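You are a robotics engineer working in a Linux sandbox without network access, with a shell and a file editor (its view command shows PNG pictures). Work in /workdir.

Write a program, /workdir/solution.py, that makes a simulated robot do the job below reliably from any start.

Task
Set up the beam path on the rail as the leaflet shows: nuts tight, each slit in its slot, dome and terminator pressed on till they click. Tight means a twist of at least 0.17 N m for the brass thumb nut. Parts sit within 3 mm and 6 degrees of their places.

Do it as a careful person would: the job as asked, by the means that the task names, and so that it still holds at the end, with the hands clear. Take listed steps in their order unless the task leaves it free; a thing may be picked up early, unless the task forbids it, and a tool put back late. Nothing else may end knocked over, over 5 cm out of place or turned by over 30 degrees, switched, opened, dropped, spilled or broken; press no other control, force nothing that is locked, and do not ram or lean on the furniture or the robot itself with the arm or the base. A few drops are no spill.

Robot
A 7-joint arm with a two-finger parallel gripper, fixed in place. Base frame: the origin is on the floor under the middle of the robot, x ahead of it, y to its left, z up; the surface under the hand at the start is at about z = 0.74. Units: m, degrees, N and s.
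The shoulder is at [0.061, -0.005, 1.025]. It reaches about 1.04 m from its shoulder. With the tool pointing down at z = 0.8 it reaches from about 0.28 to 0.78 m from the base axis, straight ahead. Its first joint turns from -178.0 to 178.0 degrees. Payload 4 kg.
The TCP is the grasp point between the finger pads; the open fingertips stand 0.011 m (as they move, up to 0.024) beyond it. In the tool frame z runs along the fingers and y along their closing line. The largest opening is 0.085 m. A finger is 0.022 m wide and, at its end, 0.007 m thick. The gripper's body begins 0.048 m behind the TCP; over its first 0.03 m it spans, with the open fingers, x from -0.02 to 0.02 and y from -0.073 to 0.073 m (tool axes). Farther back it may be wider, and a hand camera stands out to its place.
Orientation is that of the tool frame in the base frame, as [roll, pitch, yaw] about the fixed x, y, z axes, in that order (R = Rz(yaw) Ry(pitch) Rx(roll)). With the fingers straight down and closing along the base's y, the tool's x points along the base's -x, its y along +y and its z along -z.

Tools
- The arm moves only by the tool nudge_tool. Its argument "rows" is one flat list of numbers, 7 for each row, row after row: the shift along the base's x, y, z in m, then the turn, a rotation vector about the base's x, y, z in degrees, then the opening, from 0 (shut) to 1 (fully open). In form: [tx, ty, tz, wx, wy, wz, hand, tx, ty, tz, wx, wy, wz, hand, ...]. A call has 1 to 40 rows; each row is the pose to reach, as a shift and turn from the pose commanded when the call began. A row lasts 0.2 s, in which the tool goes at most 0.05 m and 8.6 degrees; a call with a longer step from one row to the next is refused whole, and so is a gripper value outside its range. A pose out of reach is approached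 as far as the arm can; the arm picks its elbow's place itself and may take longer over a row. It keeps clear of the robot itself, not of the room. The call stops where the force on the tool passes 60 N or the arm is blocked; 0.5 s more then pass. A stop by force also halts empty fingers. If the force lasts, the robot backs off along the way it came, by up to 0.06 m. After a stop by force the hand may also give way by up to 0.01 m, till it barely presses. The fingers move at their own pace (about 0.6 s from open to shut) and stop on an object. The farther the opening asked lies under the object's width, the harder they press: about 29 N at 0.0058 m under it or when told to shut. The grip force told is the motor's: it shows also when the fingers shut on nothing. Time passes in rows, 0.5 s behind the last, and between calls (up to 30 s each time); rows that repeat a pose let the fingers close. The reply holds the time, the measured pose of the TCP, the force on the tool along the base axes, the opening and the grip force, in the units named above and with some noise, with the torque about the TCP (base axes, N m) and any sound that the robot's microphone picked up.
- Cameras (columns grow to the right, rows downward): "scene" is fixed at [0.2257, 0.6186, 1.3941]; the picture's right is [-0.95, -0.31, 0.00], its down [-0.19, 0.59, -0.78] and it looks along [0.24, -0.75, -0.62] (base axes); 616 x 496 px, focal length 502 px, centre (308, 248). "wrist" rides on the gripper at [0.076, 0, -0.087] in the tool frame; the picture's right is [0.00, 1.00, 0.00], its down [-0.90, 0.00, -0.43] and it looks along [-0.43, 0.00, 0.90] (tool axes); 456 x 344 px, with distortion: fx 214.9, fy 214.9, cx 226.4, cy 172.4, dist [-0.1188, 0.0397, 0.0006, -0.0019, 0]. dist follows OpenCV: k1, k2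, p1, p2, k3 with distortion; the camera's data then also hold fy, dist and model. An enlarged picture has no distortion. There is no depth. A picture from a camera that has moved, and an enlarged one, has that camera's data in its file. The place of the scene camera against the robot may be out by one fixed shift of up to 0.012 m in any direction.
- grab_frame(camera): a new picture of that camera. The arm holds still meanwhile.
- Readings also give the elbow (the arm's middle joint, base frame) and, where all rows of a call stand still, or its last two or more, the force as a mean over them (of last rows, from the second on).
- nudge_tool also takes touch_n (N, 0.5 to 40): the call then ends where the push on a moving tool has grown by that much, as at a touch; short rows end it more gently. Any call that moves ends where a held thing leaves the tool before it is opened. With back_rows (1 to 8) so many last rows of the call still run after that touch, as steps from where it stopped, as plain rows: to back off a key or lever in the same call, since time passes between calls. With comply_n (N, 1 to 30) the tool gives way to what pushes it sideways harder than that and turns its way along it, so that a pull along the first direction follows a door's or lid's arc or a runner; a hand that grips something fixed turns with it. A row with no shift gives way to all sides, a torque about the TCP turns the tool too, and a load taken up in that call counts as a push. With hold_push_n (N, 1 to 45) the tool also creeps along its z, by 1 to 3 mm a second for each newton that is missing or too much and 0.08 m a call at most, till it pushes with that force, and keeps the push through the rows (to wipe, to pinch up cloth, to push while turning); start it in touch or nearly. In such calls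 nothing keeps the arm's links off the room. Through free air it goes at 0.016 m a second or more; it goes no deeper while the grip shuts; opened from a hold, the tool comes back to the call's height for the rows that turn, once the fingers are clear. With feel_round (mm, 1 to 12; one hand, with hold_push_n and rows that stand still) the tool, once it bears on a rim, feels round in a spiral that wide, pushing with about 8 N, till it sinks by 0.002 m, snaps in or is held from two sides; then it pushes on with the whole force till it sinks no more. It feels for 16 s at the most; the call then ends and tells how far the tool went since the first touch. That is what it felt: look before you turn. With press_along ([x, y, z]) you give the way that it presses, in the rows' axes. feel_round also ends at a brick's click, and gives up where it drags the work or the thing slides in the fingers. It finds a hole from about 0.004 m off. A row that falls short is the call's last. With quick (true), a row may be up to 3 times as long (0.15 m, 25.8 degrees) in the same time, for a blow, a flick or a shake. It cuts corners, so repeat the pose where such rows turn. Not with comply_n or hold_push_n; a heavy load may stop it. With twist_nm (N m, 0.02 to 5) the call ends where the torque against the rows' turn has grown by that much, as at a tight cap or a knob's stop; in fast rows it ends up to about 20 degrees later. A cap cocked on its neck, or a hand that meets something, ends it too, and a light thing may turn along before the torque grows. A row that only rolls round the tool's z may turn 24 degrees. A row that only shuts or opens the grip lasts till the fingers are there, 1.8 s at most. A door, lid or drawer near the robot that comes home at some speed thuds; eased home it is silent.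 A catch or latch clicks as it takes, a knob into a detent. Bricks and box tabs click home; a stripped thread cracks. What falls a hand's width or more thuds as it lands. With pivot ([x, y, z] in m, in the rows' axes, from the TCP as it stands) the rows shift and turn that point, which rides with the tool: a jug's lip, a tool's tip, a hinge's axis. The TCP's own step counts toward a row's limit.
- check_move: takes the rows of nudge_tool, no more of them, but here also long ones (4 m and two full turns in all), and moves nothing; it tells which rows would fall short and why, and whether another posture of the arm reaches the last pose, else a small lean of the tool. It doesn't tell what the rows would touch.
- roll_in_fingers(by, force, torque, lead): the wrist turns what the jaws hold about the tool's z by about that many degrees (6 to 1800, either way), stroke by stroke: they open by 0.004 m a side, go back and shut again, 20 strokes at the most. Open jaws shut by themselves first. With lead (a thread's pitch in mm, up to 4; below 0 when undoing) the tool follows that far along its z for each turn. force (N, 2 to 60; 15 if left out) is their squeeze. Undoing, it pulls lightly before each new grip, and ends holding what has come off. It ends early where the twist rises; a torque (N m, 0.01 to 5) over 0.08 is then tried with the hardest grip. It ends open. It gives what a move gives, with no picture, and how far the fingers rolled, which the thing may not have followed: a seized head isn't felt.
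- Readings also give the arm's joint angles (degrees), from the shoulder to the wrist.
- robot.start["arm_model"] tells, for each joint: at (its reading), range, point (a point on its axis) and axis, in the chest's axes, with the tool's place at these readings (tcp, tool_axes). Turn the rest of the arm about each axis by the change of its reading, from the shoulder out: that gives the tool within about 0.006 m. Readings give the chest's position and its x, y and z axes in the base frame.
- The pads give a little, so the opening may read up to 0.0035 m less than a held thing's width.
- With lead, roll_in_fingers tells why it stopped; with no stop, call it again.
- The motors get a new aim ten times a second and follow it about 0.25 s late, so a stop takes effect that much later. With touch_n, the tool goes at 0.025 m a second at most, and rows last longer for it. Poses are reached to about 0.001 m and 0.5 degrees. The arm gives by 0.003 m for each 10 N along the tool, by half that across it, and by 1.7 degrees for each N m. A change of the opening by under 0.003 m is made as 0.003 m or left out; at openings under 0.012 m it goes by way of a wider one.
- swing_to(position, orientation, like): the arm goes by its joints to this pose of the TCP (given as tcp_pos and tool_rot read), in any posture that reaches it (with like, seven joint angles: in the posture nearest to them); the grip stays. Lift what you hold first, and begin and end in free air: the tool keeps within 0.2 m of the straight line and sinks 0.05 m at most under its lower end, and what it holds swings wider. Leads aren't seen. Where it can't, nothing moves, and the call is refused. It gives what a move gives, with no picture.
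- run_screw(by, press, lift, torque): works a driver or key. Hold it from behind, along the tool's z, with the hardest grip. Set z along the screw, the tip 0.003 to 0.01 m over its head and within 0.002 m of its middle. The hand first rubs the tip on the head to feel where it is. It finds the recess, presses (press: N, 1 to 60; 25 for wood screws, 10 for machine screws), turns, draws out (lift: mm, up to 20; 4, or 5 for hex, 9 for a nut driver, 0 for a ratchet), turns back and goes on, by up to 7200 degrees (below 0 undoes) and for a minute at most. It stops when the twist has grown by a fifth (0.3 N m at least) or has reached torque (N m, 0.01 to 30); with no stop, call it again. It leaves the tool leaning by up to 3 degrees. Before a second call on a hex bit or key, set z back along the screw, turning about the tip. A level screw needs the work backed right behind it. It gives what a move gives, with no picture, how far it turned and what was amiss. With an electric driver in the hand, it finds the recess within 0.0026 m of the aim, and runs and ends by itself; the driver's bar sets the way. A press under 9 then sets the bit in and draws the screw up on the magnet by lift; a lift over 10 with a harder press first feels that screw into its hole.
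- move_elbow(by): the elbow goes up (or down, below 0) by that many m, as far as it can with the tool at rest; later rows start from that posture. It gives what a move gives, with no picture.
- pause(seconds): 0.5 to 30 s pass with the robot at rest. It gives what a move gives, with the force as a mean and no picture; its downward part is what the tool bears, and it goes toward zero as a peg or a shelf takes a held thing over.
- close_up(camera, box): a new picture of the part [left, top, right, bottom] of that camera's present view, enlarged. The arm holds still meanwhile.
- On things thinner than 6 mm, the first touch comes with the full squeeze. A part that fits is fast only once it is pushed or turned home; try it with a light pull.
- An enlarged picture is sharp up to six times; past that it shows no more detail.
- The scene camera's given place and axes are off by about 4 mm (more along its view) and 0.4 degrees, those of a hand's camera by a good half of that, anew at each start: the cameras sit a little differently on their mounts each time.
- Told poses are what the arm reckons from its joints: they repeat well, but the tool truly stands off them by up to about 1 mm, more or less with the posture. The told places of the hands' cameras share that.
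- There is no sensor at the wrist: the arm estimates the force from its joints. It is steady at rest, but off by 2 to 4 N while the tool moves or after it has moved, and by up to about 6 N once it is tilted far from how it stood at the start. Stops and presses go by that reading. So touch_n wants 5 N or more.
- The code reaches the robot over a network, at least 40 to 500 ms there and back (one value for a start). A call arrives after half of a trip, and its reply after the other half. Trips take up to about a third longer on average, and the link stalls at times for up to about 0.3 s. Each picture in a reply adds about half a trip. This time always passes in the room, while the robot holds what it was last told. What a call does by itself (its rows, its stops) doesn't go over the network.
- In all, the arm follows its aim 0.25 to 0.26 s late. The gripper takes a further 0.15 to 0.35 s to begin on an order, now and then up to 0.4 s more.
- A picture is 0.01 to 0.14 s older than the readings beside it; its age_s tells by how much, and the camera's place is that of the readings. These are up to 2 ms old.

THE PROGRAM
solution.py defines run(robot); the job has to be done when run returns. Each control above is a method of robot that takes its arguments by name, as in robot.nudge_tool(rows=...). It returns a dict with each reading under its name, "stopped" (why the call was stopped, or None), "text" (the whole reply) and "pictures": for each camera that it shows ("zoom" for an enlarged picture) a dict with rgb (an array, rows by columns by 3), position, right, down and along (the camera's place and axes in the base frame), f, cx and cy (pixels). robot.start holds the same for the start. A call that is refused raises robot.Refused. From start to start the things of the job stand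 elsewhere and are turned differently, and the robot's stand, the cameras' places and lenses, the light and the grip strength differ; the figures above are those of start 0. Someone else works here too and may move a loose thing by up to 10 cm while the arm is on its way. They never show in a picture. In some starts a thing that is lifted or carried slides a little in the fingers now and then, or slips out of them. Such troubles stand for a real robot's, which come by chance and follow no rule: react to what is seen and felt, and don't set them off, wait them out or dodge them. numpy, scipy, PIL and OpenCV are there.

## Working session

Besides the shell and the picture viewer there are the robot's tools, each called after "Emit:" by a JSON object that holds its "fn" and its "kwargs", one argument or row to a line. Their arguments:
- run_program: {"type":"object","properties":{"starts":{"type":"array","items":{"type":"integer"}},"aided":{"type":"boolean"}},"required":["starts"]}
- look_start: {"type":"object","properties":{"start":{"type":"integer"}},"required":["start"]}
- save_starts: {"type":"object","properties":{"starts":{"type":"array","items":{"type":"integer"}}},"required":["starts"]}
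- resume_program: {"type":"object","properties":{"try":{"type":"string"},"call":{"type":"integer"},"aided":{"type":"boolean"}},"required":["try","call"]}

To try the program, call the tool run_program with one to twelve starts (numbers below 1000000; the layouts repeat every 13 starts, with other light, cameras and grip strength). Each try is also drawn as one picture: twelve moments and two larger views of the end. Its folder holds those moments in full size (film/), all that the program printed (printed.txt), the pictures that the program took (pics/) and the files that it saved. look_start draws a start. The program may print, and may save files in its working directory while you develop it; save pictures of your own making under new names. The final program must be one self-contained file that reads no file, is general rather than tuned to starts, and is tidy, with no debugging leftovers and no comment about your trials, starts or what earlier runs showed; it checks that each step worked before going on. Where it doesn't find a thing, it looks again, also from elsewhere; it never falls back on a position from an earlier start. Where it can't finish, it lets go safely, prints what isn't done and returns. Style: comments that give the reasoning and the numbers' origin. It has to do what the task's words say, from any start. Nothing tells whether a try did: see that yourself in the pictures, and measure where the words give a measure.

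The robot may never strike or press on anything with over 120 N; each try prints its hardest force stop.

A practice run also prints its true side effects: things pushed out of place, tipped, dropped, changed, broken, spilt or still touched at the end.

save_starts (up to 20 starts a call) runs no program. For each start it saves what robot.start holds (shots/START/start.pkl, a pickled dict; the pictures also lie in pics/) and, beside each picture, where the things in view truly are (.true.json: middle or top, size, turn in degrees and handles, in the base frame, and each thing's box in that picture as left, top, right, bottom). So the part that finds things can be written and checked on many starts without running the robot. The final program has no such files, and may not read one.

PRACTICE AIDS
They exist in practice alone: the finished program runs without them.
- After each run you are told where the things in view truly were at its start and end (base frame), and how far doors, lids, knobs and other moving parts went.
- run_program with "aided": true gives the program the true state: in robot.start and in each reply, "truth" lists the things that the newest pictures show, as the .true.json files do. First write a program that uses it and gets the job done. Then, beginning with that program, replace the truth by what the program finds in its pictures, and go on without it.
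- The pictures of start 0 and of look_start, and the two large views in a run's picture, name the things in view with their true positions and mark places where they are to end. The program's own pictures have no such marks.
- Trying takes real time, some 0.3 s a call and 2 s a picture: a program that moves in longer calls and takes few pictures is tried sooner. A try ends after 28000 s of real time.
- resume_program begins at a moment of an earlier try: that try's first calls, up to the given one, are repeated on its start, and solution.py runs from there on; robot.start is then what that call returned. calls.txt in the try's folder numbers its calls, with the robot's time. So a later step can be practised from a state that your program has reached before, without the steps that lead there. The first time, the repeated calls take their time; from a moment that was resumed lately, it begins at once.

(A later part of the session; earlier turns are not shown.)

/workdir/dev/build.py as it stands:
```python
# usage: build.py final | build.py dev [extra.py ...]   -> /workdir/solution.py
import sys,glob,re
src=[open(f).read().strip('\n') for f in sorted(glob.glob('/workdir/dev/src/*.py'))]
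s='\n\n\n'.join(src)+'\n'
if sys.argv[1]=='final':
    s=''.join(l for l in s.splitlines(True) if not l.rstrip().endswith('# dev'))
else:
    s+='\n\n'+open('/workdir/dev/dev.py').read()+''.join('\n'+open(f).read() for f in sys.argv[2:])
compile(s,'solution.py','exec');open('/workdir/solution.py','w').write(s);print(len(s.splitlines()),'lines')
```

```bash
cd /workdir && python3 dev/build.py final && grep -n -i -E "\blog\(|snap\(|keep\(|save_state|# dev|debug|trial|\bstart [0-9]|\brun [0-9]|earlier|truth|pickle|open\(|TODO|XXX|layout" solution.py | cut -c1-200; echo ---; awk 'length>140{print FILENAME": "FNR": "length}' solution.py; python3 -m pyflakes solution.py 2>&1 | head; grep -n "print(" solution.py
```

```text
2624 lines
1657:    def in_the_open(self, points):
1732:        trial, others = thing.at(thing.T), neighbours_of(thing, self.things())
1733:        refit(Tether(trial, give if len(views) == 1 else 1.5, (1.5, 1.5, 3)), views, others)
1734:        score = likeness(trial, views, others)
1735:        support, length = edge_support(trial, views, others, 0.45 * MM)     # metal seen at a slant loses its colour
1737:            thing.T = trial.T
1763:            return all(self.in_the_open(apply(thing.T, thing.shape.feelers))) and all(
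1799:        maps.allowed = self.in_the_open(maps.ground.reshape(-1, 3)).reshape(maps.allowed.shape)
---
solution.py: 837: 142
solution.py: 1003: 146
solution.py: 1013: 145
solution.py: 1052: 145
solution.py: 1764: 145
solution.py: 1863: 149
solution.py: 1869: 143
solution.py: 1960: 163
solution.py: 2010: 141
solution.py: 2055: 148
solution.py: 2080: 147
solution.py: 2096: 143
solution.py: 2101: 153
solution.py: 2363: 143
solution.py: 2396: 143
python3.13: No module named pyflakes
2562:                print(f"Trying again: {trouble}.")
2619:            print(f"Stopped: {reason}.")
2622:            print(f"Not done: {seat}.")
2624:        print("The beam path is set up.")
```

```bash
cd /workdir && grep -n "^# -----" solution.py && sed -n '846,1245p' solution.py | head -c 29800
```

```text
30:# ------------------------------------------------------------------ poses (4 x 4, metres)
105:# ------------------------------------------------------------------ solid models (drawn in mm)
344:# ------------------------------------------------------------------ the hand
374:# ------------------------------------------------------------------ the job's parts
485:# ------------------------------------------------------------------ pictures and edge fitting
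845:# ------------------------------------------------------------------ finding the small parts
1102:# ------------------------------------------------------------------ finding what stands upright
1248:# ------------------------------------------------------------------ the arm
1563:# ------------------------------------------------------------------ the wrist camera
1628:# ------------------------------------------------------------------ what lies where
1910:# ------------------------------------------------------------------ planning grasps
2140:# ------------------------------------------------------------------ the job

# The colour that gives each kind of part away; the slits are named after theirs.
MARK = {"nut": "brass", "powder": "pink", "dome": "amber", "terminator": "dark"}


def level_picture(view, image, xs, ys, z):
    """An image of the view, redrawn as a map of the level z (rows along y, columns along x)."""
    T = view.T
    K = np.array([[view.f, 0, view.c[0]], [0, view.f, view.c[1]], [0, 0, 1]])
    grid = np.c_[[xs[1] - xs[0], 0, 0], [0, ys[1] - ys[0], 0], np.array([xs[0], ys[0], z]) - T[:3, 3]]
    H = K @ T[:3, :3].T @ grid
    level = cv2.warpPerspective(image, H, (len(xs), len(ys)), flags=cv2.INTER_LINEAR | cv2.WARP_INVERSE_MAP)
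    level[H[2, 0] * np.arange(len(xs)) + H[2, 1] * np.arange(len(ys))[:, None] + H[2, 2] < 0.02] = 0
    return level


def by_station(views):
    groups = {}
    for view in views:
        groups.setdefault(id(view.shift), []).append(view)
    return list(groups.values())


class Votes:
    """A grid of points over the table, each with how well the stations agree on its colour."""

    def __init__(self, views, low, high, step=2.5 * MM):
        self.stations, self.step = by_station(views), step
        self.xs, self.ys = (np.arange(low[i], high[i], step) for i in (0, 1))
        self.zs = np.arange(low[2], high[2], 2 * step)
        self.points = np.stack(np.meshgrid(self.zs, self.ys, self.xs, indexing="ij")[::-1], -1)
        self.seen_by = self._sum("clear")

    def _sum(self, colour):
        return np.array([sum(np.max([level_picture(v, v.colour(colour), self.xs, self.ys, z) for v in group], 0)
                             for group in self.stations) for z in self.zs])

    def peaks(self, colour, known):
        """The separate spots of a colour that lie in none of the known things, the best first."""
        # Squaring favours what all stations agree on over the streak that one leaves along its rays.
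        votes = (self._sum(colour) / np.maximum(self.seen_by, 2)) ** 2
        for thing in known:
            near = (votes > 0.02) & (np.linalg.norm(self.points - thing.centre, axis=-1) < thing.shape.radius + 0.004)
            votes[near] *= thing.distance(self.points[near]) > 1.5 * MM
        blobs = ndimage.gaussian_filter(votes, (0.8, 1.6, 1.6), mode="constant")
        if colour in ("dark", "white"):     # the floor and the leaflet have these too, but in sheets
            blobs -= 1.2 * ndimage.gaussian_filter(votes, (0.8, 6, 6), mode="nearest")
        while blobs.max() > 0.04:
            spot = self.points.reshape(-1, 3)[blobs.argmax()]
            near = np.nonzero(np.linalg.norm(self.points - spot, axis=-1) < 0.025)
            points = self.points[near]
            blobs[near] *= np.linalg.norm(points - spot, axis=1) > 0.017
            for _ in range(3):
                spot = np.average(points, 0, votes[near] * (np.linalg.norm(points - spot, axis=1) < 0.014) + 1e-9)
            yield spot


def directions(count):
    """Evenly spread unit vectors, from straight up to straight down."""
    z = np.linspace(1, -1, count)
    a = np.arange(count) * np.pi * (3 - 5 ** 0.5)
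    return np.c_[np.sqrt(1 - z * z) * np.cos(a), np.sqrt(1 - z * z) * np.sin(a), z]


@functools.cache
def symmetries(kind):
    """The turns after which a part looks, and fits, the same."""
    count = 24 if SHAPES[kind].round else 2 if kind in WINDOWS else 1
    return np.array([flat_pose(0, 0, 0, 360 * k / count) for k in range(count)])


@functools.cache
def attitudes(kind):
    """All the ways that a part may lie, some 15 degrees apart."""
    rolls = [turn(UP, a) for a in range(0, 360 // len(symmetries(kind)), 15)]
    return np.array([rotation_between(UP, d) @ roll for d in directions(180) for roll in rolls])


def closest_views(views, point, radius):
    """From each station the picture that shows the most round a point; the sharper one if several do."""
    best = []
    for group in by_station(views):
        def merit(view):
            room = np.minimum(view.project(point), view.size - view.project(point)).min() * view.pixel_size(point)
            return min(room, radius) - view.pixel_size(point)
        view = max(group, key=merit)
        if view.inside(view.project(point)):
            best.append(view)
    return best


def shares_shown(thing, views):
    """For each station, the most of a thing that lies in one picture, clear of the hand."""
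    corners = apply(thing.T, thing.shape.corners)
    return np.array([max(np.mean(v.inside(v.project(corners), 0) & v.clear[v.cells(v.project(corners))]) for v in group)
                     for group in by_station(views)])


def colour_match(thing, views, others):
    """How well the colours of a thing's surface show in the pictures."""
    shape, got, asked = thing.shape, 0.0, 1e-6
    for colour in set(shape.skin_colours):
        index = np.flatnonzero(shape.skin_colours == colour)
        stride = 1 + len(index) // 80
        points, normals = apply(thing.T, shape.skin[index[::stride]]), shape.skin_normals[index[::stride]] @ thing.T[:3, :3].T
        for view in views:
            pixels = view.project(points)
            weight = np.maximum(np.sum(normals * unit(view.eye - points), 1), 0) * stride * (0.15 if colour == "grey" else 1)
            weight *= view.clear[view.cells(pixels)] & view.inside(pixels, 0) & ~hidden_by(others, points, view.eye, 0.5 * MM)
            got, asked = got + weight @ view.colour_map(colour)[view.cells(pixels)] / 255, asked + weight.sum()
    return got / asked


def clearance(shape, poses, others):
    """How far (m) each pose stays off the table and other things; below 0, how deep it lies in them."""
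    points = apply_each(poses, shape.feelers).reshape(-1, 3)
    gaps = [points[:, 2] - TABLE] + [other.shape.gaps(other.local(points), 5 * MM) for other in others]
    return np.min(gaps, 0).reshape(len(poses), -1).min(1)


def neighbours_of(thing, others):
    return [o for o in others if o is not thing and o.distance(thing.centre[None])[0] < thing.shape.radius + 0.06]


def likeness(thing, views, others):
    """0 to 1: how well edges and colours together bear a pose out."""
    others = neighbours_of(thing, others)
    support, length = edge_support(thing, views, others, 0.45 * MM)
    # A large part could swallow a small one without any of its own feelers meeting it.
    sunk = min([0, clearance(thing.shape, thing.T[None], others)[0]]
               + [thing.shape.gaps(thing.local(apply(o.T, o.shape.feelers)), 0).min() + MM for o in others if o.shape.radius < 0.1])
    usual = {"screen": 0.75, "detector": 0.87}.get(thing.name, 1)       # dark, rounded edges show less well than the others'
    return float(support / usual * colour_match(thing, views, others) * length / (length + 30) * np.exp(-(sunk / 0.005) ** 2))


def drawn(weights, count):
    """Indices of so many samples, drawn evenly by their weights, and the weight that each stands for."""
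    total = np.cumsum(weights)
    return np.searchsorted(total, (np.arange(count) + 0.5) / count * total[-1]), total[-1] / count


ASPECTS = directions(300)


@functools.cache
def aspects(shape):
    """What shows from each of the ASPECTS: edge samples and their length (mm), surface samples and their area."""
    rows = []
    for way in ASPECTS:
        eye = shape.centre + 0.25 * way
        edges, _ = shape.visible_edges(eye)
        points, across = shape.points[edges] / MM, np.cross(shape.tangents[edges], way)
        length, across = shape.length[edges] * np.linalg.norm(across, axis=1) + 1e-6, unit(across)
        # Edges that fall together in the picture share the credit for the one line that shows there.
        aside, along = (points @ axes.T - np.sum(points * axes, 1) for axes in (across, np.cross(across, way)))
        crowd = np.sum(np.exp(-aside ** 2 / 1.5) * np.maximum(1 - np.abs(along) / length, 0) * (across @ across.T) ** 8, 1)
        some, length = drawn(length / np.maximum(crowd, 1), 72)
        rows.append((edges[some], length, *drawn(np.maximum(shape.skin_normals @ way, 0) * shape.skin_areas * ~shape.hides(shape.skin, eye), 48)))
    return [np.array(column) for column in zip(*rows)]


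class Sight:
    """One view's say on many poses of a shape round a spot, with the known things in the way."""

    def __init__(self, shape, view, spot, others):
        self.shape, self.view, self.scale = shape, view, view.pixel_size(spot)
        colours, self.colour_of = np.unique(shape.skin_colours, return_inverse=True)
        self.colour_maps, self.plain = np.array([view.colour_map(colour) for colour in colours]), np.isin(shape.skin_colours, ("grey", "bright"))
        self.depth, step = np.full(view.clear.shape, 9.0, np.float32), math.ceil(MM / self.scale)
        low, high = (np.clip(view.project(spot) + side * 1.8 * shape.radius / self.scale, 0, view.size).astype(int) for side in (-1, 1))
        pixels = np.stack(np.meshgrid(*(np.arange(a, b, step) + (step - 1) / 2 for a, b in zip(low, high))), -1)
        rays, part = view.rays(pixels.reshape(-1, 2)), self.depth[low[1]:high[1], low[0]:high[0]]
        for other in others:
            depth = (other.cast(view.eye, rays) * (rays @ view.T[:3, 2]) + 2 * MM).reshape(pixels.shape[:2])
            np.minimum(part, depth.repeat(step, 0).repeat(step, 1)[:part.shape[0], :part.shape[1]], out=part)
        self.depth *= cv2.erode(np.uint8(view.clear), np.ones((5, 5), np.uint8), borderValue=0)

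    def _looked_up(self, points):
        cells = self.view.cells(points[..., :2] / points[..., 2:] * self.view.f + self.view.c)
        return cells, points[..., 2] < self.depth[cells]

    def merit(self, poses, blur):
        """The mm of edge that show, less a toll on all that should; 3 mm² of the right colour count as one more."""
        shape, poses = self.shape, inverse(self.view.T) @ poses
        nearest = np.argmin((apply_each(poses, shape.centre[None]) @ poses[:, :3, :3])[:, 0] @ ASPECTS.T, 1)
        edges, length, skin, area = (column[nearest] for column in aspects(shape))
        points, tangents = apply_each(poses, shape.points[edges]), shape.tangents[edges] @ poses[:, :3, :3].transpose(0, 2, 1)
        cells, shown = self._looked_up(points)
        ways = way_of(tangents[..., :2] - points[..., :2] * tangents[..., 2:] / points[..., 2:])
        merit = length * np.sum(shown * (self.view.edge_maps(blur * MM / self.scale)[(ways, *cells)] / 100 - 0.15), 1)
        cells, shown = self._looked_up(apply_each(poses, shape.skin[skin]))
        fits = self.colour_maps[(self.colour_of[skin], *cells)] / 255
        fits = np.where(self.plain[skin], (fits - 1) / 2, fits - 0.5)       # grey is everywhere, so it earns nothing
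        return merit + 0.3 * area * np.sum(shown * fits, 1) * (not self.plain.all())     # bare metal has only its edges to go by


def mark_of(kind):
    """The middle of a part's telling colour."""
    return SHAPES[kind].skin[SHAPES[kind].skin_colours == MARK.get(kind, kind)].mean(0)


def distinct(poses, scores, kind, most, degrees):
    """The best of the poses that differ by some degrees, or by as much in their place."""
    kept, least, shape = [], math.cos(math.radians(degrees)), SHAPES[kind]
    middles = apply_each(poses, shape.centre[None])[:, 0]
    for k in np.argsort(-scores):
        same = (poses[kept, :3, 2] @ poses[k, :3, 2] > least) & ((poses[kept, :3, 0] @ (poses[k] @ symmetries(kind))[:, :3, 0].T).max(1) > least)
        if not (same & (np.linalg.norm(middles[kept] - middles[k], axis=1) < math.radians(degrees) * shape.radius)).any():
            kept.append(k)
            if len(kept) == most:
                break
    return poses[kept]


def best_pose(kind, spot, views, others, guesses=(), vague=False):
    """The part whose telling colour lies at a spot, or whose middle lies vaguely there, in its likeliest pose."""
    shape = SHAPES[kind]
    mark, views = shape.centre if vague else mark_of(kind), closest_views(views, spot, max(shape.radius, 0.03))
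    others = [o for o in others if o.distance(spot[None])[0] < shape.radius + 0.055]
    sights = [Sight(shape, view, spot, others) for view in views]
    resting = np.array([flat_pose(0, 0, TABLE, yaw) @ rest for rest, _ in rests(kind) for yaw in range(0, 360, 10)])
    ups = (resting[::36, None] @ symmetries(kind))[..., 2, :3].reshape(-1, 3)        # which way is up in a part that rests

    def merit(poses, blur):
        """Beside what the pictures say: a part neither sinks into things nor floats, and mostly lies on one of its faces."""
        if len(poses) > 4000:
            return np.r_[merit(poses[:4000], blur), merit(poses[4000:], blur)]
        gap, up = clearance(shape, poses, others) / MM, poses[:, 2, :3]
        tipped = np.degrees(np.abs(np.arcsin(up[:, 2:].clip(-1, 1)) - np.arcsin(ups[:, 2].clip(-1, 1))) if shape.round
                            else np.arccos((up @ ups.T).clip(-1, 1))).min(1)
        return (sum(sight.merit(poses, blur) for sight in sights) * 3 / max(len(sights), 1)
                - 12 / blur * np.maximum(-gap - 0.7, 0) - 6 * np.clip(gap - 1, 0, 4) + 15 / (1 + (tipped / 4) ** 2))

    # The spot's height is its least certain side, so resting poses are also tried on the table, behind it from each view.
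    R = np.concatenate([attitudes(kind), resting[:, :3, :3]])
    poses, marks = [pose(spot - R @ mark, R), np.reshape(guesses, (-1, 4, 4))], apply_each(resting, mark[None])[:, 0]
    for view in views:
        poses.append(pose(view.on_level(view.project(spot), marks[:, 2:]) - marks, np.tile(np.eye(3), (len(marks), 1, 1))) @ resting)
    poses, scatter = np.concatenate(poses), Tether(Thing(kind, shape, np.eye(4)), 1.5, min(6, 0.19 / shape.radius), pose(mark)).scatter
    if vague:
        rng, coarse = np.random.default_rng(0), max(shape.radius / 0.016, 1.6)
        poses = poses[rng.integers(len(poses), size=round(8e5 * shape.radius))]
        poses[:, :3, 3] += rng.normal(size=(len(poses), 3)) * 0.17 * shape.radius
        poses = distinct(poses, merit(poses, 1.5 * coarse), kind, 150, 12)
        poses, _ = climb(merit, poses, scatter, [(size * coarse, coarse) for size in (0.8, 0.6, 0.4, 0.4)])
    stages = (1, 1.6), (1, 1.6), (0.7, 1.6), (0.7, 0.8), (0.5, 0.8), (0.5, 0.8), (0.35, 0.8), (0.3, 0.5), (0.2, 0.5)
    poses, scores = climb(merit, distinct(poses, merit(poses, 2.5), kind, 20, 20), scatter, stages)
    found = [Thing(kind, shape, T) for T in distinct(poses, scores, kind, 4, 10)]
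    for thing in found:
        fit([Tether(thing, 1, 4)], views, (0.8, 0.5), others, most=200)
    thing = found[merit(np.array([thing.T for thing in found]), 0.5).argmax()]
    fit([Tether(thing, 1, 4)], views, (0.6, 0.4), others)
    thing.likeness = likeness(thing, views, others)
    return thing


# ------------------------------------------------------------------ finding what stands upright

class Maps:
    """The pictures redrawn as maps of levels over the table, in which templates are slid about."""

    def __init__(self, views, low, high, step):
        self.stations, self.step = by_station(views), step
        self.xs, self.ys = (np.arange(low[i], high[i], step) for i in (0, 1))
        self.smooth, self.maps = {}, {}
        self.ground = np.stack(np.broadcast_arrays(self.xs, self.ys[:, None], TABLE), -1)
        self.allowed = np.ones(self.ground.shape[:2], bool)         # where a thing may be

    def _drawn(self, group, image_of, z):
        """One station's pictures on one level, and where they show anything."""
        drawn, shown = 0, np.zeros((len(self.ys), len(self.xs)), np.float32)
        for view in sorted(group, key=lambda v: v.f):
            clear = level_picture(view, view.colour("clear"), self.xs, self.ys, z) > 0.99
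            level = level_picture(view, image_of(view), self.xs, self.ys, z)
            drawn, shown = np.where(clear.reshape(clear.shape + (1,) * (level.ndim - 2)), level, drawn), np.maximum(shown, clear)
        return drawn, cv2.erode(shown, np.ones((3, 3)))

    def _smooth(self, view):
        if view not in self.smooth:
            sigma = max(0.35 * self.step * view.f / (view.eye[2] - TABLE), 0.3)
            self.smooth[view] = cv2.GaussianBlur(view.rgb.astype(np.float32), (0, 0), sigma)
        return self.smooth[view]

    def _edges(self, level):
        strength, shares, _ = edge_ways(*(cv2.Sobel(level, cv2.CV_32F, *d, scale=0.125) for d in ((1, 0), (0, 1))))
        return saturate(strength / 1.5) * np.array(shares)

    def get(self, what, level):
        """The map (in percent) of a colour or of "edges" at a level (counted in steps); 20 where nothing is seen."""
        if (what, level) not in self.maps:
            total, count = 0.2 * 0.1, 0.1
            for group in self.stations:
                image_of = self._smooth if what == "edges" else lambda view: view.colour(what)
                drawn, shown = self._drawn(group, image_of, TABLE + level * self.step)
                total, count = total + shown * (self._edges(drawn) if what == "edges" else drawn), count + shown
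            self.maps[what, level] = np.uint8(100 * total / count + 0.5)
        return self.maps[what, level]

    def search(self, shape, z, others, facing):
        """The three best poses of a shape standing clear of others at height z, by its level edges and its top's colours.
        If it is known to be facing the robot, its x points away from there."""
        eye = shape.centre + [0, 0, 5.0]
        edges, _ = shape.visible_edges(eye)
        edges = edges[np.abs(shape.tangents[edges, 2]) < 0.9]
        rng = np.random.default_rng(0)
        edges = rng.choice(edges, min(110, len(edges)), False, shape.length[edges] / shape.length[edges].sum())
        top = np.flatnonzero((shape.skin_normals[:, 2] > 0.4) & ~shape.hides(shape.skin, eye))
        top = rng.choice(top, min(50, len(top)), False)
        points = np.vstack([shape.points[edges], shape.skin[top]])
        levels = np.round((points[:, 2] + z - TABLE) / self.step).astype(int)
        pad = int(np.abs(points).max() * 1.5 / self.step) + 2
        kinds = ["edges"] * len(edges) + list(shape.skin_colours[top])
        maps = {key: np.pad(m, [(0, 0)] * (m.ndim - 2) + [(pad, pad)] * 2, constant_values=20)
                for key in set(zip(kinds, levels)) for m in [self.get(*key)]}
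        rows, columns = len(self.ys), len(self.xs)
        best, best_yaw = np.zeros((rows, columns), np.float32), np.zeros((rows, columns))
        for yaw in np.linspace(0, 360, int(np.clip(4.5 * shape.radius / self.step, 60, 150)), endpoint=False):
            offsets = np.round(points @ turn(UP, yaw).T / self.step).astype(int) + pad
            ways = way_of(shape.tangents[edges] @ turn(UP, yaw).T)
            sums = np.zeros((2, rows, columns), np.uint16)
            for k, (i, j, _) in enumerate(offsets):
                layer = maps[kinds[k], levels[k]]
                sums[int(k >= len(edges))] += (layer[ways[k]] if k < len(edges) else layer)[j:j + rows, i:i + columns]
            score = sums[0] / np.float32(len(edges)) * (sums[1] / np.float32(len(top)) + 10)
            if facing:
                score *= np.abs(wrapped(np.degrees(np.arctan2(self.ys[:, None], self.xs)) - yaw)) < 75
            best_yaw[score > best] = yaw
            best = np.maximum(best, score)
        peaks = np.argwhere((best == cv2.dilate(best, np.ones((7, 7)))) & self.allowed)
        peaks = sorted(peaks, key=lambda peak: -best[tuple(peak)])[:40]
        poses = np.array([flat_pose(self.xs[i], self.ys[j], z, best_yaw[j, i]) for j, i in peaks])
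        return poses[clearance(shape, poses, others) > -2.2 * self.step][:3] if peaks else []


def find_upright(kind, maps, views, heights, others, tilt=0.01, rest=np.eye(4), model=None):
    """A thing at its likeliest places, the best first, standing (or lying as rest says) at one of these heights."""
    model = model or SHAPES[kind]
    shape, results = Shape.joined([(model, rest)]), []
    facing = kind in ("leaflet", "mat")     # their writing is meant to be read from the robot's side
    for z in heights:
        for T in maps.search(shape, z, others, facing):
            for flip in (0,) if model.round or facing else (0, 180):        # outlines are often alike after half a turn
                thing = Thing(kind, model, T @ pose(shape.centre) @ flat_pose(0, 0, 0, flip) @ pose(-shape.centre) @ rest)
                near = closest_views(views, thing.centre, shape.radius) or views
                fit([Tether(thing, (10, 10, tilt), (tilt, tilt, 5))], near, np.array([1.5, 1, 0.6, 0.4]) * maps.step / MM, others, most=250)
                thing.likeness = likeness(thing, near, others)
                results.append(thing)
    for thing in sorted(results, key=lambda thing: -thing.likeness)[:2]:        # a fit may have settled one edge off
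        near, give = closest_views(views, thing.centre, shape.radius) or views, 0.7 * maps.step / MM
        other = thing.at(thing.T)
        refit(Tether(other, (give, give, tilt), (tilt, tilt, 1)), near, others, 250, 0.6 * give)
        other.likeness = likeness(other, near, others)
        results.append(other)
    return sorted(results, key=lambda thing: -thing.likeness) or [Thing(kind, model, np.eye(4))]


def find_by_outline(kind, maps, views, others, guesses, hints, rating):
    """The best-rated part standing on the bench, a tray or the rail; or else fallen over there; or else leaning
    on something, near some hints or where it half fitted."""
    def polished(thing):
        near = closest_views(views, thing.centre, thing.shape.radius) or views
        fit([Tether(thing, 2, 3)], near, (1.2, 0.8, 0.6, 0.45), others)
        thing.likeness = likeness(thing, near, others)
        return thing

    found, seeds, enough = [], [], 0.5 if kind in STATIONS or kind == "screen" else 0.6
    for rest in [np.eye(4)] + [rest for rest, _ in rests(kind) if rest[2, 2] < 0.99]:
        fits = find_upright(kind, maps, views, TABLE + np.array([8, 0, RAIL_HEIGHT]) * MM, others, 3, rest)
        found += fits
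        if rating(polished(max(fits, key=rating))) > enough:
            break
    for spot in hints + [t.centre for t in sorted(filter(rating, found), key=rating, reverse=True)]:
        if len(seeds) == 4 + len(hints) or max(map(rating, found)) > enough:
            break
        if all(np.linalg.norm(spot - seed) > 0.35 * SHAPES[kind].radius for seed in seeds):
            seeds.append(spot)
            found.append(best_pose(kind, spot, views, others, vague=True))
    best = max(found, key=rating)           # a carrier looks much the same with its foot the other way round
    return max([best] + [polished(best.at(T)) for T in [best.T @ flat_pose(0, 0, 0, 180)] + guesses], key=rating)


def mass_centre(shape):
    weights = [ConvexHull(corners).volume for _, corners in shape.solids]
    return np.average([(corners.min(0) + corners.max(0)) / 2 for _, corners in shape.solids], 0, weights)


@functools.cache
def rests(kind):
    """The ways that a part can rest on the level z = 0, with the angle that would tip it: the most upright first."""
    shape, middle, found = SHAPES[kind], mass_centre(SHAPES[kind]), {}
    for plane in np.unique(ConvexHull(shape.corners).equations.round(5), axis=0):
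        R = rotation_between(plane[:3], -UP)
        corners = (shape.corners - middle) @ R.T
        height = -corners[:, 2].min()
        face = corners[corners[:, 2] < 0.05 * MM - height, :2]
        margin = -ConvexHull(face, qhull_options="QJ").equations[:, 2].max() if len(face) > 2 else 0
        way = tuple(np.round([plane[2]] if shape.round else [plane[2], *np.abs(plane[:2])] if kind in WINDOWS else plane[:3], 1))
        if margin > 0.04 * height and way not in found:
            found[way] = pose(height * UP - R @ middle, R), np.degrees(np.arctan2(margin, height))
    return sorted(found.values(), key=lambda rest: -rest[0][2, 2])
```

```bash
cd /workdir && for f in dev/src/*.py; do awk -v f=$f 'length>140 && !/# dev$/{print f": "FNR": "$0}' $f; done; grep -n "trial" dev/src/*.py | cut -c1-220
```

```text
dev/src/c_view.py: 354:         poses = tether.prior @ from_twist(np.random.default_rng(0).normal(size=(800, 6)) * np.linspace(0, 2, 800)[:, None] @ tether.scatter.T)
dev/src/d_find.py: 160:         rows.append((edges[some], length, *drawn(np.maximum(shape.skin_normals @ way, 0) * shape.skin_areas * ~shape.hides(shape.skin, eye), 48)))
dev/src/d_find.py: 170:         self.colour_maps, self.plain = np.array([view.colour_map(colour) for colour in colours]), np.isin(shape.skin_colours, ("grey", "bright"))
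dev/src/d_find.py: 209:         same = (poses[kept, :3, 2] @ poses[k, :3, 2] > least) & ((poses[kept, :3, 0] @ (poses[k] @ symmetries(kind))[:, :3, 0].T).max(1) > least)
dev/src/f_world.py: 210:                 np.linalg.norm(thing.centre - t.centre) > (0.011 if t.name == thing.name else 0.005) for t in self.loose + self.mounted + rivals)
dev/src/f_world.py: 313:         return bool(np.all(np.abs(self.rail.local(thing.centre) - self.rail.shape.centre)[:2] < (self.rail.shape.high - self.rail.shape.centre)[:2]))
dev/src/f_world.py: 319:         cost = np.maximum(0.1 - clear, 0) / 0.01 + np.linalg.norm(spots - near, axis=1) / 0.1 + np.abs(np.hypot(*spots[:, :2].T) - 0.53) / 0.05
dev/src/g_plan.py: 52:                         costs.append(poor + 6 / spread + 4 / max(tip - (held @ z).min(), 1) + (aside / 8) ** 2 * 0.5 + min(abs(lean) / 45, 2) * 0.5 + (width < 12))
dev/src/g_plan.py: 102:             self.checked[key] = 0.3 * (2 - firm) ** 2 + 0.15 * (4 - loose) ** 2 if firm > self.least_firm and loose >= self.least else np.inf
dev/src/g_plan.py: 147:     put = cheapest(lambda tool: around.putting(tool, width, shorts), tools, awkwardness(tools[None], np.array([width]), shorts[-1])[0] + goal_costs)
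dev/src/g_plan.py: 172:         put = take and cheapest(lambda tool: around.putting(tool, widths[g], shorts), goals @ tools[g], place_costs[g], limit - costs[g] - take[0])
dev/src/g_plan.py: 188:     tools = np.array([backed(pose(top, leaning(lean, yaw)), fingertip(0) * MM) for top in tops for lean in leans for yaw in range(0, 360, 20)])
dev/src/g_plan.py: 193:             best = cheapest(lambda tool: (around.cost([(backed(tool, 0.03), 0)] + [(shifted(tool, step), 0) for step in path[::3]]), None), tools, rough)
dev/src/h_job.py: 233:             plan = Putting(shifted(arm.load.T, next(bench.free_spots(arm.load.centre)) - np.r_[arm.load.centre[:2], lowest]), arm.grip + 10, 0)
dev/src/h_job.py: 269:             return not touched or (arm.load.T - goal)[2, 3] < (0.0105 if seat.kind == "nut" else max(plan.short + 0.004, seat.shorts[-1] * MM))
dev/src/f_world.py:174:        trial, others = thing.at(thing.T), neighbours_of(thing, self.things())
dev/src/f_world.py:175:        refit(Tether(trial, give if len(views) == 1 else 1.5, (1.5, 1.5, 3)), views, others)
dev/src/f_world.py:176:        score = likeness(trial, views, others)
dev/src/f_world.py:177:        log("confirm", thing.name, "was", thing.likeness, "now", score, "moved", mm(trial.centre - thing.centre), apart(trial.T, thing.T)[1])  # dev
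dev/src/f_world.py:178:        snap("confirm %s %.2f" % (thing.name, score), views[0], [trial], others)  # dev
dev/src/f_world.py:179:        support, length = edge_support(trial, views, others, 0.45 * MM)     # metal seen at a slant loses its colour
dev/src/f_world.py:182:            thing.T = trial.T
```

```bash
cd /workdir && sed -n '1248,1627p' solution.py | head -c 29900
```

```text
# ------------------------------------------------------------------ the arm

# Lengths from robot.start["arm_model"]; the joints' ranges are j4 <= 145, |j6| <= 117, |j7| <= 175.
SHOULDER, UPPER_ARM, FOREARM, WRIST_TO_TCP = np.array([0.06, 0.0, 1.025]), 0.4208, 0.3143, 0.3095
DOWN = np.diag([-1.0, 1.0, -1.0])
WIDE_OPEN = 85.0


class Trouble(Exception):
    """A step went wrong in a way that a fresh look and another try may mend."""


class Stuck(Exception):
    """The job can't be carried on."""


class Refusal(Trouble):
    """The robot turned a call down, and nothing moved."""


class Slipped(Trouble):
    def __init__(self, load):
        super().__init__(f"the {load.name} part slipped out of the fingers")
        self.load = load


def posture(tool):
    """Joint angles for tool poses with the elbow straight over the line from shoulder to wrist, and that line."""
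    x, z = tool[..., :3, 0], tool[..., :3, 2]
    wrist = tool[..., :3, 3] - WRIST_TO_TCP * z - SHOULDER
    span = np.linalg.norm(wrist, axis=-1)

    def corner(a, b, opposite):
        return np.arccos(np.clip((a * a + b * b - opposite * opposite) / (2 * a * b), -1, 1))

    def dot(a, b):
        return np.sum(a * b, -1)

    j2 = np.arccos(wrist[..., 2] / span) - corner(UPPER_ARM, span, FOREARM)
    j4 = np.pi - corner(UPPER_ARM, FOREARM, span)
    out = unit(wrist * [1, 1, 0])
    side = np.cross(UP, out)
    forearm = out * np.sin(j2 + j4)[..., None] + UP * np.cos(j2 + j4)[..., None]
    under = dot(z, np.cross(side, forearm))
    bend = np.where(1.2 * under < -np.abs(dot(z, side)), -1.0, 1.0)         # bent backwards only within 50 degrees of straight up
    x_at_zero = np.cross(z, unit(np.cross(forearm, z))) * bend[..., None]
    joints = [np.arctan2(out[..., 1], out[..., 0]), j2, 0 * j2, j4, np.arctan2(-bend * dot(z, side), bend * under),
              bend * np.arccos(np.clip(dot(forearm, z), -1, 1)), np.arctan2(dot(np.cross(x, x_at_zero), z), dot(x, x_at_zero))]
    return np.degrees(np.stack(joints, -1)), wrist


def wrist_roll(joints):
    """The last joint's angle; where the wrist is nearly straight, joint 5 turns about the same axis."""
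    return wrapped(joints[..., 6] + joints[..., 4] * np.clip((40 - np.abs(joints[..., 5])) / 20, 0, 1))


def strain(tool, most_roll=150):
    """A cost for tool poses: 0 where the arm is at ease, rising near its limits, infinite past them."""
    joints, wrist = posture(tool)
    span, out, bend = np.linalg.norm(wrist, axis=-1), np.hypot(wrist[..., 0], wrist[..., 1]), joints[..., 5]
    cost = np.clip((28 - bend) / 20, 0, 1.25) ** 2         # with the wrist straight, small moves swing the whole arm
    for value, easy, limit in ((span, 0.69, 0.727), (span, 0.31, 0.262), (out, 0.23, 0.16), (np.abs(bend), 100, 114),
                               (np.abs(wrist_roll(joints)), 90, most_roll)):
        excess = np.maximum((value - easy) / (limit - easy), 0)
        cost = cost + np.where(excess > 1, np.inf, 2 * excess ** 2)
    return cost


def keeps_posture(poses):
    """Whether the arm can pass through some poses as posture() reckons. The last joint must not wrap round, and a wrist
    that gets nearly straight has to bend again in about the same plane, or the arm flips it over."""
    joints = posture(poses)[0]
    bend = np.minimum(np.abs(joints[:, 5]) / 20, 1)
    swivel = (joints[:, 4] * bend)[np.r_[True, bend[1:-1] == 1, True]]
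    return np.abs(np.diff(swivel)).max() < 55 and np.abs(np.diff(wrist_roll(joints))).max() < 150


def leaning(lean, yaw):
    """The tool's axes: pointing down, turned by yaw (degrees), then leaned by a rotation vector (radians)."""
    return Rotation.from_rotvec(lean).as_matrix() @ turn(UP, yaw) @ DOWN


def lookout(azimuth):
    """A tool pose high over the bench. Leaning out by 36 degrees, the picture runs from the robot's foot to the leaflet's top."""
    place = apply(flat_pose(*SHOULDER[:2], 0, np.clip(azimuth, -60, 60)), (0.44, 0, 1.22))
    return pose(place, turn(UP, azimuth) @ leaning((0, -np.radians(36), 0), 180))


def leg(start, goal, step, degrees, long_way=False, eased=True):
    """Tool poses along a straight line, at most a step (m) and some degrees apart. Lean and yaw change
    evenly, so that the hand never tips farther than at the ends; long_way takes the yaw the other way round."""
    leans = [rotation_between(-UP, T[:3, 2]) for T in (start, goal)]
    yaws = [heading((lean.T @ T[:3, :3] @ DOWN)[:, 0]) for lean, T in zip(leans, (start, goal))]
    leans = Rotation.from_matrix(leans).as_rotvec()
    spin = wrapped(yaws[1] - yaws[0])
    spin -= math.copysign(360, spin) * long_way
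    way, tip = goal[:3, 3] - start[:3, 3], leans[1] - leans[0]
    count = max(np.linalg.norm(way) / step, (abs(spin) + np.degrees(np.linalg.norm(tip))) / degrees)
    s = np.linspace(0, 1, math.ceil(count * (1.5 if eased else 1) + 1e-6) + 1)[1:]
    return [pose(start[:3, 3] + k * way, leaning(leans[0] + k * tip, yaws[0] + k * spin))
            for k in (s * s * (3 - 2 * s) if eased else s)]


class Arm:
    """The robot's controls, in terms of tool poses and openings in mm."""

    def __init__(self, robot):
        self.robot, self.asked = robot, WIDE_OPEN
        self.held, self.grip = None, 0.0            # the thing in the fingers, posed in the tool frame, and its width
        self.heard = ""                             # the sounds since this was last cleared
        self.headroom = 0.085                       # things may have been moved unseen, and the tallest is 78 mm
        self.cramped = False                        # whether a move fell short since the posture was last set
        self._read(robot.start)
        self.aim = self.tool                        # the pose last asked for, from which rows count

    def _read(self, reply):
        self.tool = pose(reply["tcp_pos"], Rotation.from_euler("xyz", reply["tool_rot"], degrees=True).as_matrix())
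        self.opening, self.joints = reply["grip_width"] / MM, np.array(reply["joint angles"])
        self.elbow, self.force, self.stopped = np.array(reply["elbow"]), np.array(reply["force"]), reply.get("stopped")
        self.heard += str(reply.get("heard", ""))

    def call(self, name, **arguments):
        try:
            reply = getattr(self.robot, name)(**arguments)
        except self.robot.Refused as refusal:
            raise Refusal(f"{name} was refused: {refusal}") from None
        if "tcp_pos" in reply:
            self._read(reply)
        if self.held and self.opening < self.grip - 4:
            load, self.held, self.aim = self.load, None, self.tool
            raise Slipped(load)
        return reply

    @property
    def hand(self):
        return hand_at(self.tool, self.opening)

    @property
    def load(self):
        """What the fingers hold, posed in the base frame."""
        return self.held.at(self.tool @ self.held.T)

    def follow(self, poses, openings=None, **options):
        """A row for each pose. Tells whether a stop ended the move early."""
        steps = list(zip(poses, openings or itertools.repeat(self.asked)))
        while steps:
            rows, start = [], self.aim
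            while steps and len(rows) < 40 and not (rows and np.linalg.norm(rows[-1][3:6]) > 155):
                end, self.asked = steps.pop(0)
                rows.append(np.r_[(end - start)[:3, 3], Rotation.from_matrix(end[:3, :3] @ start[:3, :3].T).as_rotvec(degrees=True),
                                  self.asked / WIDE_OPEN])
            self.call("nudge_tool", rows=np.round(rows, 5).ravel().tolist(), **options)
            if self.stopped or "hold_push_n" in options:
                self.aim = self.tool
                return bool(self.stopped)
            # Each move misses its aim anew by some 0.35 mm, so only a large or a lasting miss is worth heeding,
            # and only while no load bends the arm.
            share = 0 if np.abs(self.force).max() > 7 else 0.2 if apart(end, self.tool)[0] < 2 * MM else 1
            self.aim = end @ from_twist(share * to_twist(inverse(end) @ self.tool))
        return False

    def move(self, *legs):
        """Go through free air along lists of poses, with a halt at each corner that the lag would cut."""
        poses = [T for poses in legs for T in poses + poses[-1:]]
        if self.follow(poses[:-1]):
            self.headroom = min(self.headroom + 0.04, 0.2)
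            raise Trouble(f"the arm was stopped on its way: {self.stopped}")
        distance, degrees = apart(self.tool, poses[-1])
        if distance > 0.008 or degrees > 3:
            self.cramped = True
            raise Trouble("the arm fell short of its aim")

    def line(self, goal, step=0.025):
        self.move(leg(self.aim, goal, step, 6))

    def withdraw(self, way):
        """Leave a contact. Under load the arm stands off its aim, so this move makes no claim to arrive."""
        self.follow(leg(self.aim, shifted(self.aim, way), 0.015, 6))

    def feel(self, goal, newtons=8, step=1.5 * MM):
        """Creep towards a pose; tells whether a touch came first. The stop acts 0.25 s late and the arm
        gives 0.3 to 0.6 mm a newton, so rows of 1.5 mm add up to 6 N to the touch."""
        return self.follow(leg(self.aim, goal, step, 2, eased=False), touch_n=newtons)

    def feel_round(self):
        """From a touch on a rim, spiral till the held part finds its hole."""
        self.follow([self.aim] * 3, hold_push_n=10, feel_round=4, press_along=[0, 0, -1])

    def fingers(self, opening):
        self.asked = float(np.clip(opening, 0, WIDE_OPEN))
        self.follow([self.aim])

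    def start_afresh(self):
        """Rise clear of everything, and swing into the posture that posture() reckons with, at any lookout that the arm finds a way to."""
        self.withdraw(0.1 * UP)
        self.withdraw(0.48 * unit(self.tool[:3, 3] * [1, 1, 0]) + 1.15 * UP - self.tool[:3, 3])
        for goal in sorted(map(lookout, range(-60, 61, 15)), key=lambda goal: apart(goal, self.tool)[0]):
            with contextlib.suppress(Refusal):
                self.call("swing_to", position=goal[:3, 3].tolist(), like=posture(goal)[0].tolist(),
                          orientation=Rotation.from_matrix(goal[:3, :3]).as_euler("xyz", degrees=True).tolist())
                self.aim, self.cramped = self.tool, False
                if not self.stopped:
                    return
        raise Trouble("the arm found no way to its working posture")

    @property
    def flipped(self):
        """Whether the shoulder or the wrist is bent the other way round than posture() reckons; the joints' limits then lie elsewhere."""
        return abs(self.joints[2]) > 90 or abs(self.joints[4]) > (65 if self.joints[5] < -15 else 135)

    def raise_elbow(self):
        """Rows let the elbow wander aside, while strain() reckons with it on top."""
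        sag = SHOULDER[2] + UPPER_ARM * math.cos(math.radians(posture(self.tool)[0][1])) - self.elbow[2]
        if sag > 0.015:
            self.call("move_elbow", by=sag + 0.02)

    def travel(self, goal, room, opening=None):
        """Go up, across and down to a pose; by way of a fresh start if there is no other, or if the arm flips over."""
        def go():
            routes = (route(self.aim, goal, max(self.opening, 0 if self.held else opening), self.held, room, self.headroom, margin)
                      for margin in (0.015, 0.007, 0.003))
            legs = [leg(start, end, 0.03 if self.held else 0.04, 7.5, long_way) for start, end, long_way in next(filter(None, routes), ())]
            if opening != self.asked and len(legs) > 1:     # the fingers change only once they are clear
                self.move(legs.pop(0))
            if legs:
                self.asked = opening
                self.move(*legs)
            return bool(legs)

        opening = self.asked if opening is None else opening
        if self.cramped or self.flipped or not go() or self.flipped:
            self.start_afresh()
            if not go():
                raise Trouble("no free way leads to the next pose")
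        self.raise_elbow()


def route(start, goal, opening, held, room, headroom, margin):
    """Legs (start, end, long_way) of a short free way between two tool poses, or None.

    The way is sought over stops above both ends, and stops drawn in to where the arm is at ease. Legs count as
    free till the best way uses them, so that only a few have to be checked.
    """

    def bodies(tool):
        return [hand_at(tool, opening)] + ([held.at(tool @ held.T)] if held else [])

    def gap(tool):
        return min(room.gap(body, margin) for body in bodies(tool))

    def lowest(tool):
        return min(apply(body.T, body.shape.corners)[:, 2].min() for body in bodies(tool))

    @functools.cache
    def free(a, b):
        """Which way round the hand can turn on a leg, or None. Only straight up from an end may it pass closer than the margin."""
        least = min(gap(stops[a]), gap(stops[b]), margin + 1.5 * MM) - 1.5 * MM if across[a, b] < 0.004 and spin[a, b] < 2 else margin
        for long_way in (False, True):
            poses = np.array([stops[a]] + leg(stops[a], stops[b], 0.02, 10, long_way, eased=False))
            reached = np.isfinite(strain(poses, 168))
            if reached[reached.argmax() * (a == 0):].all() and keeps_posture(poses) and all(gap(T) >= least for T in poses[1:]):
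                return long_way
        return None

    stops, floor = [], TABLE + headroom * (np.linalg.norm((goal - start)[:2, 3]) > 0.06)
    for end in (start, goal):
        stops += [shifted(end, rise * UP) for rise in (0.02, 0.04, 0.06, 0.09, 0.12, 0.16, 0.21, 0.27, max(floor - lowest(end), 0.01))]
        stops += [shifted(end, rise * UP - inward * unit(end[:3, 3] * [1, 1, 0])) for rise in (0.07, 0.13) for inward in (0.05, -0.05)]
    for place in (start[:3, 3], goal[:3, 3], (start + goal)[:3, 3] / 2):
        out = unit(place * [1, 1, 0])
        stops += [pose(out * radius + (floor + rise) * UP, leaning((0, 0, 0), heading(out) + 180 + yaw))
                  for radius in (0.42, 0.6) for rise in (0.07, 0.15, 0.25) for yaw in (-60, 60)]
    stops = np.array([start, goal] + [T for T in stops if np.isfinite(strain(T, 168)) and gap(T) >= margin])
    way = stops[:, None, :3, 3] - stops[:, :3, 3]
    across, low = np.hypot(way[..., 0], way[..., 1]), np.maximum(floor - np.array([lowest(T) for T in stops]), 0)
    spin = np.degrees(np.arccos(np.clip((np.einsum("aij,bij->ab", stops[:, :3, :3], stops[:, :3, :3]) - 1) / 2, -1, 1)))
    # In seconds; going across under the headroom costs far more than rising to it.
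    cost = 0.8 + np.maximum(np.linalg.norm(way, axis=-1) / 0.13, spin / 25) + 3000 * across * np.maximum(low, low[:, None])
    for _ in range(150):
        total, before = dijkstra(cost, indices=0, return_predecessors=True)
        if np.isinf(total[1]):
            break
        path = [1]
        while path[0]:
            path.insert(0, before[path[0]])
        blocked = next((pair for pair in zip(path, path[1:]) if free(*pair) is None), None)
        if blocked is None:
            return [(stops[a], stops[b], free(a, b)) for a, b in zip(path, path[1:])]
        cost[blocked] = np.inf
    return None


class Room:
    """The table and the things on it, for clearance checks."""

    def __init__(self, things):
        self.things = list(things)
        self.points = [apply(thing.T, thing.shape.probes) for thing in self.things]
        self.centres = np.array([thing.centre for thing in self.things]).reshape(-1, 3)
        self.radii = np.array([thing.shape.radius for thing in self.things])

    def gap(self, body, most):
        """The least distance (m) between a body and the room, if that is under most."""
        probes = apply(body.T, body.shape.probes)
        low, high = probes.min(0), probes.max(0)
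        most = min(most, low[2] - TABLE)
        away = np.linalg.norm(self.centres - np.clip(self.centres, low, high), axis=1) - self.radii
        near = np.flatnonzero(away < max(most, 0))
        if len(near):
            most = body.shape.gap(body.local(np.vstack([self.points[k] for k in near])), most)
        for k in near[self.radii[near] > 0.04]:     # a corner can get between the samples of a wide face
            most = self.things[k].shape.gap(self.things[k].local(probes), most)
        return most


# ------------------------------------------------------------------ the wrist camera

class Eyes:
    """Takes pictures with the wrist camera, and finds places to take them from."""

    def __init__(self, arm):
        self.arm, self.mount = arm, Mount(2.3 * MM, 0.25)
        self.lens = arm.robot.start["pictures"]["wrist"]
        self.in_tool = inverse(arm.tool) @ camera_pose(self.lens)
        self.size = np.array(self.lens["rgb"].shape[1::-1])
        self.station, self.shift = arm.tool, np.zeros(3)

    def _view(self, picture):
        if max(apart(self.station, self.arm.tool)) > 0.5 or apart(self.station, self.arm.tool)[0] > 0.002:
            self.station, self.shift = self.arm.tool, np.zeros(3)
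        return View(picture, self.mount, [hand_at(self.arm.tool, self.arm.opening, True)], self.shift)

    def wide(self):
        return self._view(self.arm.call("grab_frame", camera="wrist")["pictures"]["wrist"])

    def close(self, point, width, across=0.0, down=0.0):
        """An enlarged picture that is some metres wide at a point, shifted by across and down (m) from it."""
        q = apply(inverse(self.arm.tool @ self.in_tool @ self.mount.error), point) + [across, down, 0]
        xy = q[:2] / max(q[2], 0.05)
        middle = xy / (1 + 0.11 * min(xy @ xy, 1)) * self.lens["f"] + [self.lens["cx"], self.lens["cy"]]    # barrel lens
        half = self.size / 2 * np.clip(width / np.linalg.norm(q) * self.lens["f"] / self.size[0], 1 / 6, 0.95)
        middle = np.clip(middle, half, self.size - half)
        box = np.r_[middle - half, middle + half].round(1).tolist()
        return self._view(self.arm.call("close_up", camera="wrist", box=box)["pictures"]["zoom"])

    def stations(self, point, distance, count, room, blinds):
        """Tool poses from which the camera sees a point steeply, clear of the fingers, and from different sides."""
        aim = self.in_tool[:3, :3] @ unit(np.array([0, -0.2, 1]))
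        leans = [np.zeros(3)] + [turn(UP, a) @ [np.radians(t), 0, 0] for t in (14, 28) for a in range(0, 360, 45)]
        R = np.array([leaning(lean, yaw) for lean in leans for yaw in range(0, 360, 20)])
        tools = np.array([pose(point - r @ (self.in_tool[:3, 3] + distance * aim), r) for r in R])
        rays = R @ aim
        cost = strain(tools) + ((angle_between(rays, -UP) - 28) / 8) ** 2 + (angle_between(R[:, :, 2], -UP) / 30) ** 2
        chosen, crowding = [], angle_between(R[:, :, 0], self.arm.tool[:3, 0]) / 120
        while len(chosen) < count and np.isfinite(cost.min()):
            k = np.argmin(cost + crowding)
            cost[k] = np.inf
            if (room.gap(hand_at(tools[k], WIDE_OPEN), 0.03) >= 0.03
                    and not hidden_by(blinds, point[None] + 0.015 * UP, apply(tools[k], self.in_tool[:3, 3]))[0]):
                crowding = crowding * bool(chosen) + (np.maximum(48 - angle_between(rays, rays[k]), 0) / 10) ** 2
                chosen.append(tools[k])
        return sorted(chosen, key=lambda tool: abs(wrist_roll(posture(tool)[0]) - self.arm.joints[6]))


def table_colour(views):
    """The colour of the commonest pale, even surface at the bench's height within the arm's reach."""
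    ground = np.array([turn(UP, a) @ [r, 0, TABLE] for r in np.arange(0.35, 0.8, 0.02) for a in range(0, 360, 2)])
    colours = []
    for view in views:
        pixels = view.project(ground)
        pixels = pixels[view.inside(pixels, 30) & ~hidden_by(view.hand, ground, view.eye)]
        change = np.hypot(*(np.abs(sample(g, pixels)).mean(1) for g in view.gradient))
        colours.append(sample(cv2.blur(view.rgb, (3, 3)), pixels)[change < 2.5])
    colours = np.vstack(colours).astype(float)
    colour = np.median(colours[colours.sum(1) > 0.72 * np.percentile(colours.sum(1), 95)], 0)     # the floor is about half as bright
    for _ in range(3):
        colour = np.median(colours[np.abs(colours / colour - 1).max(1) < 0.12], 0)
    return colour
```

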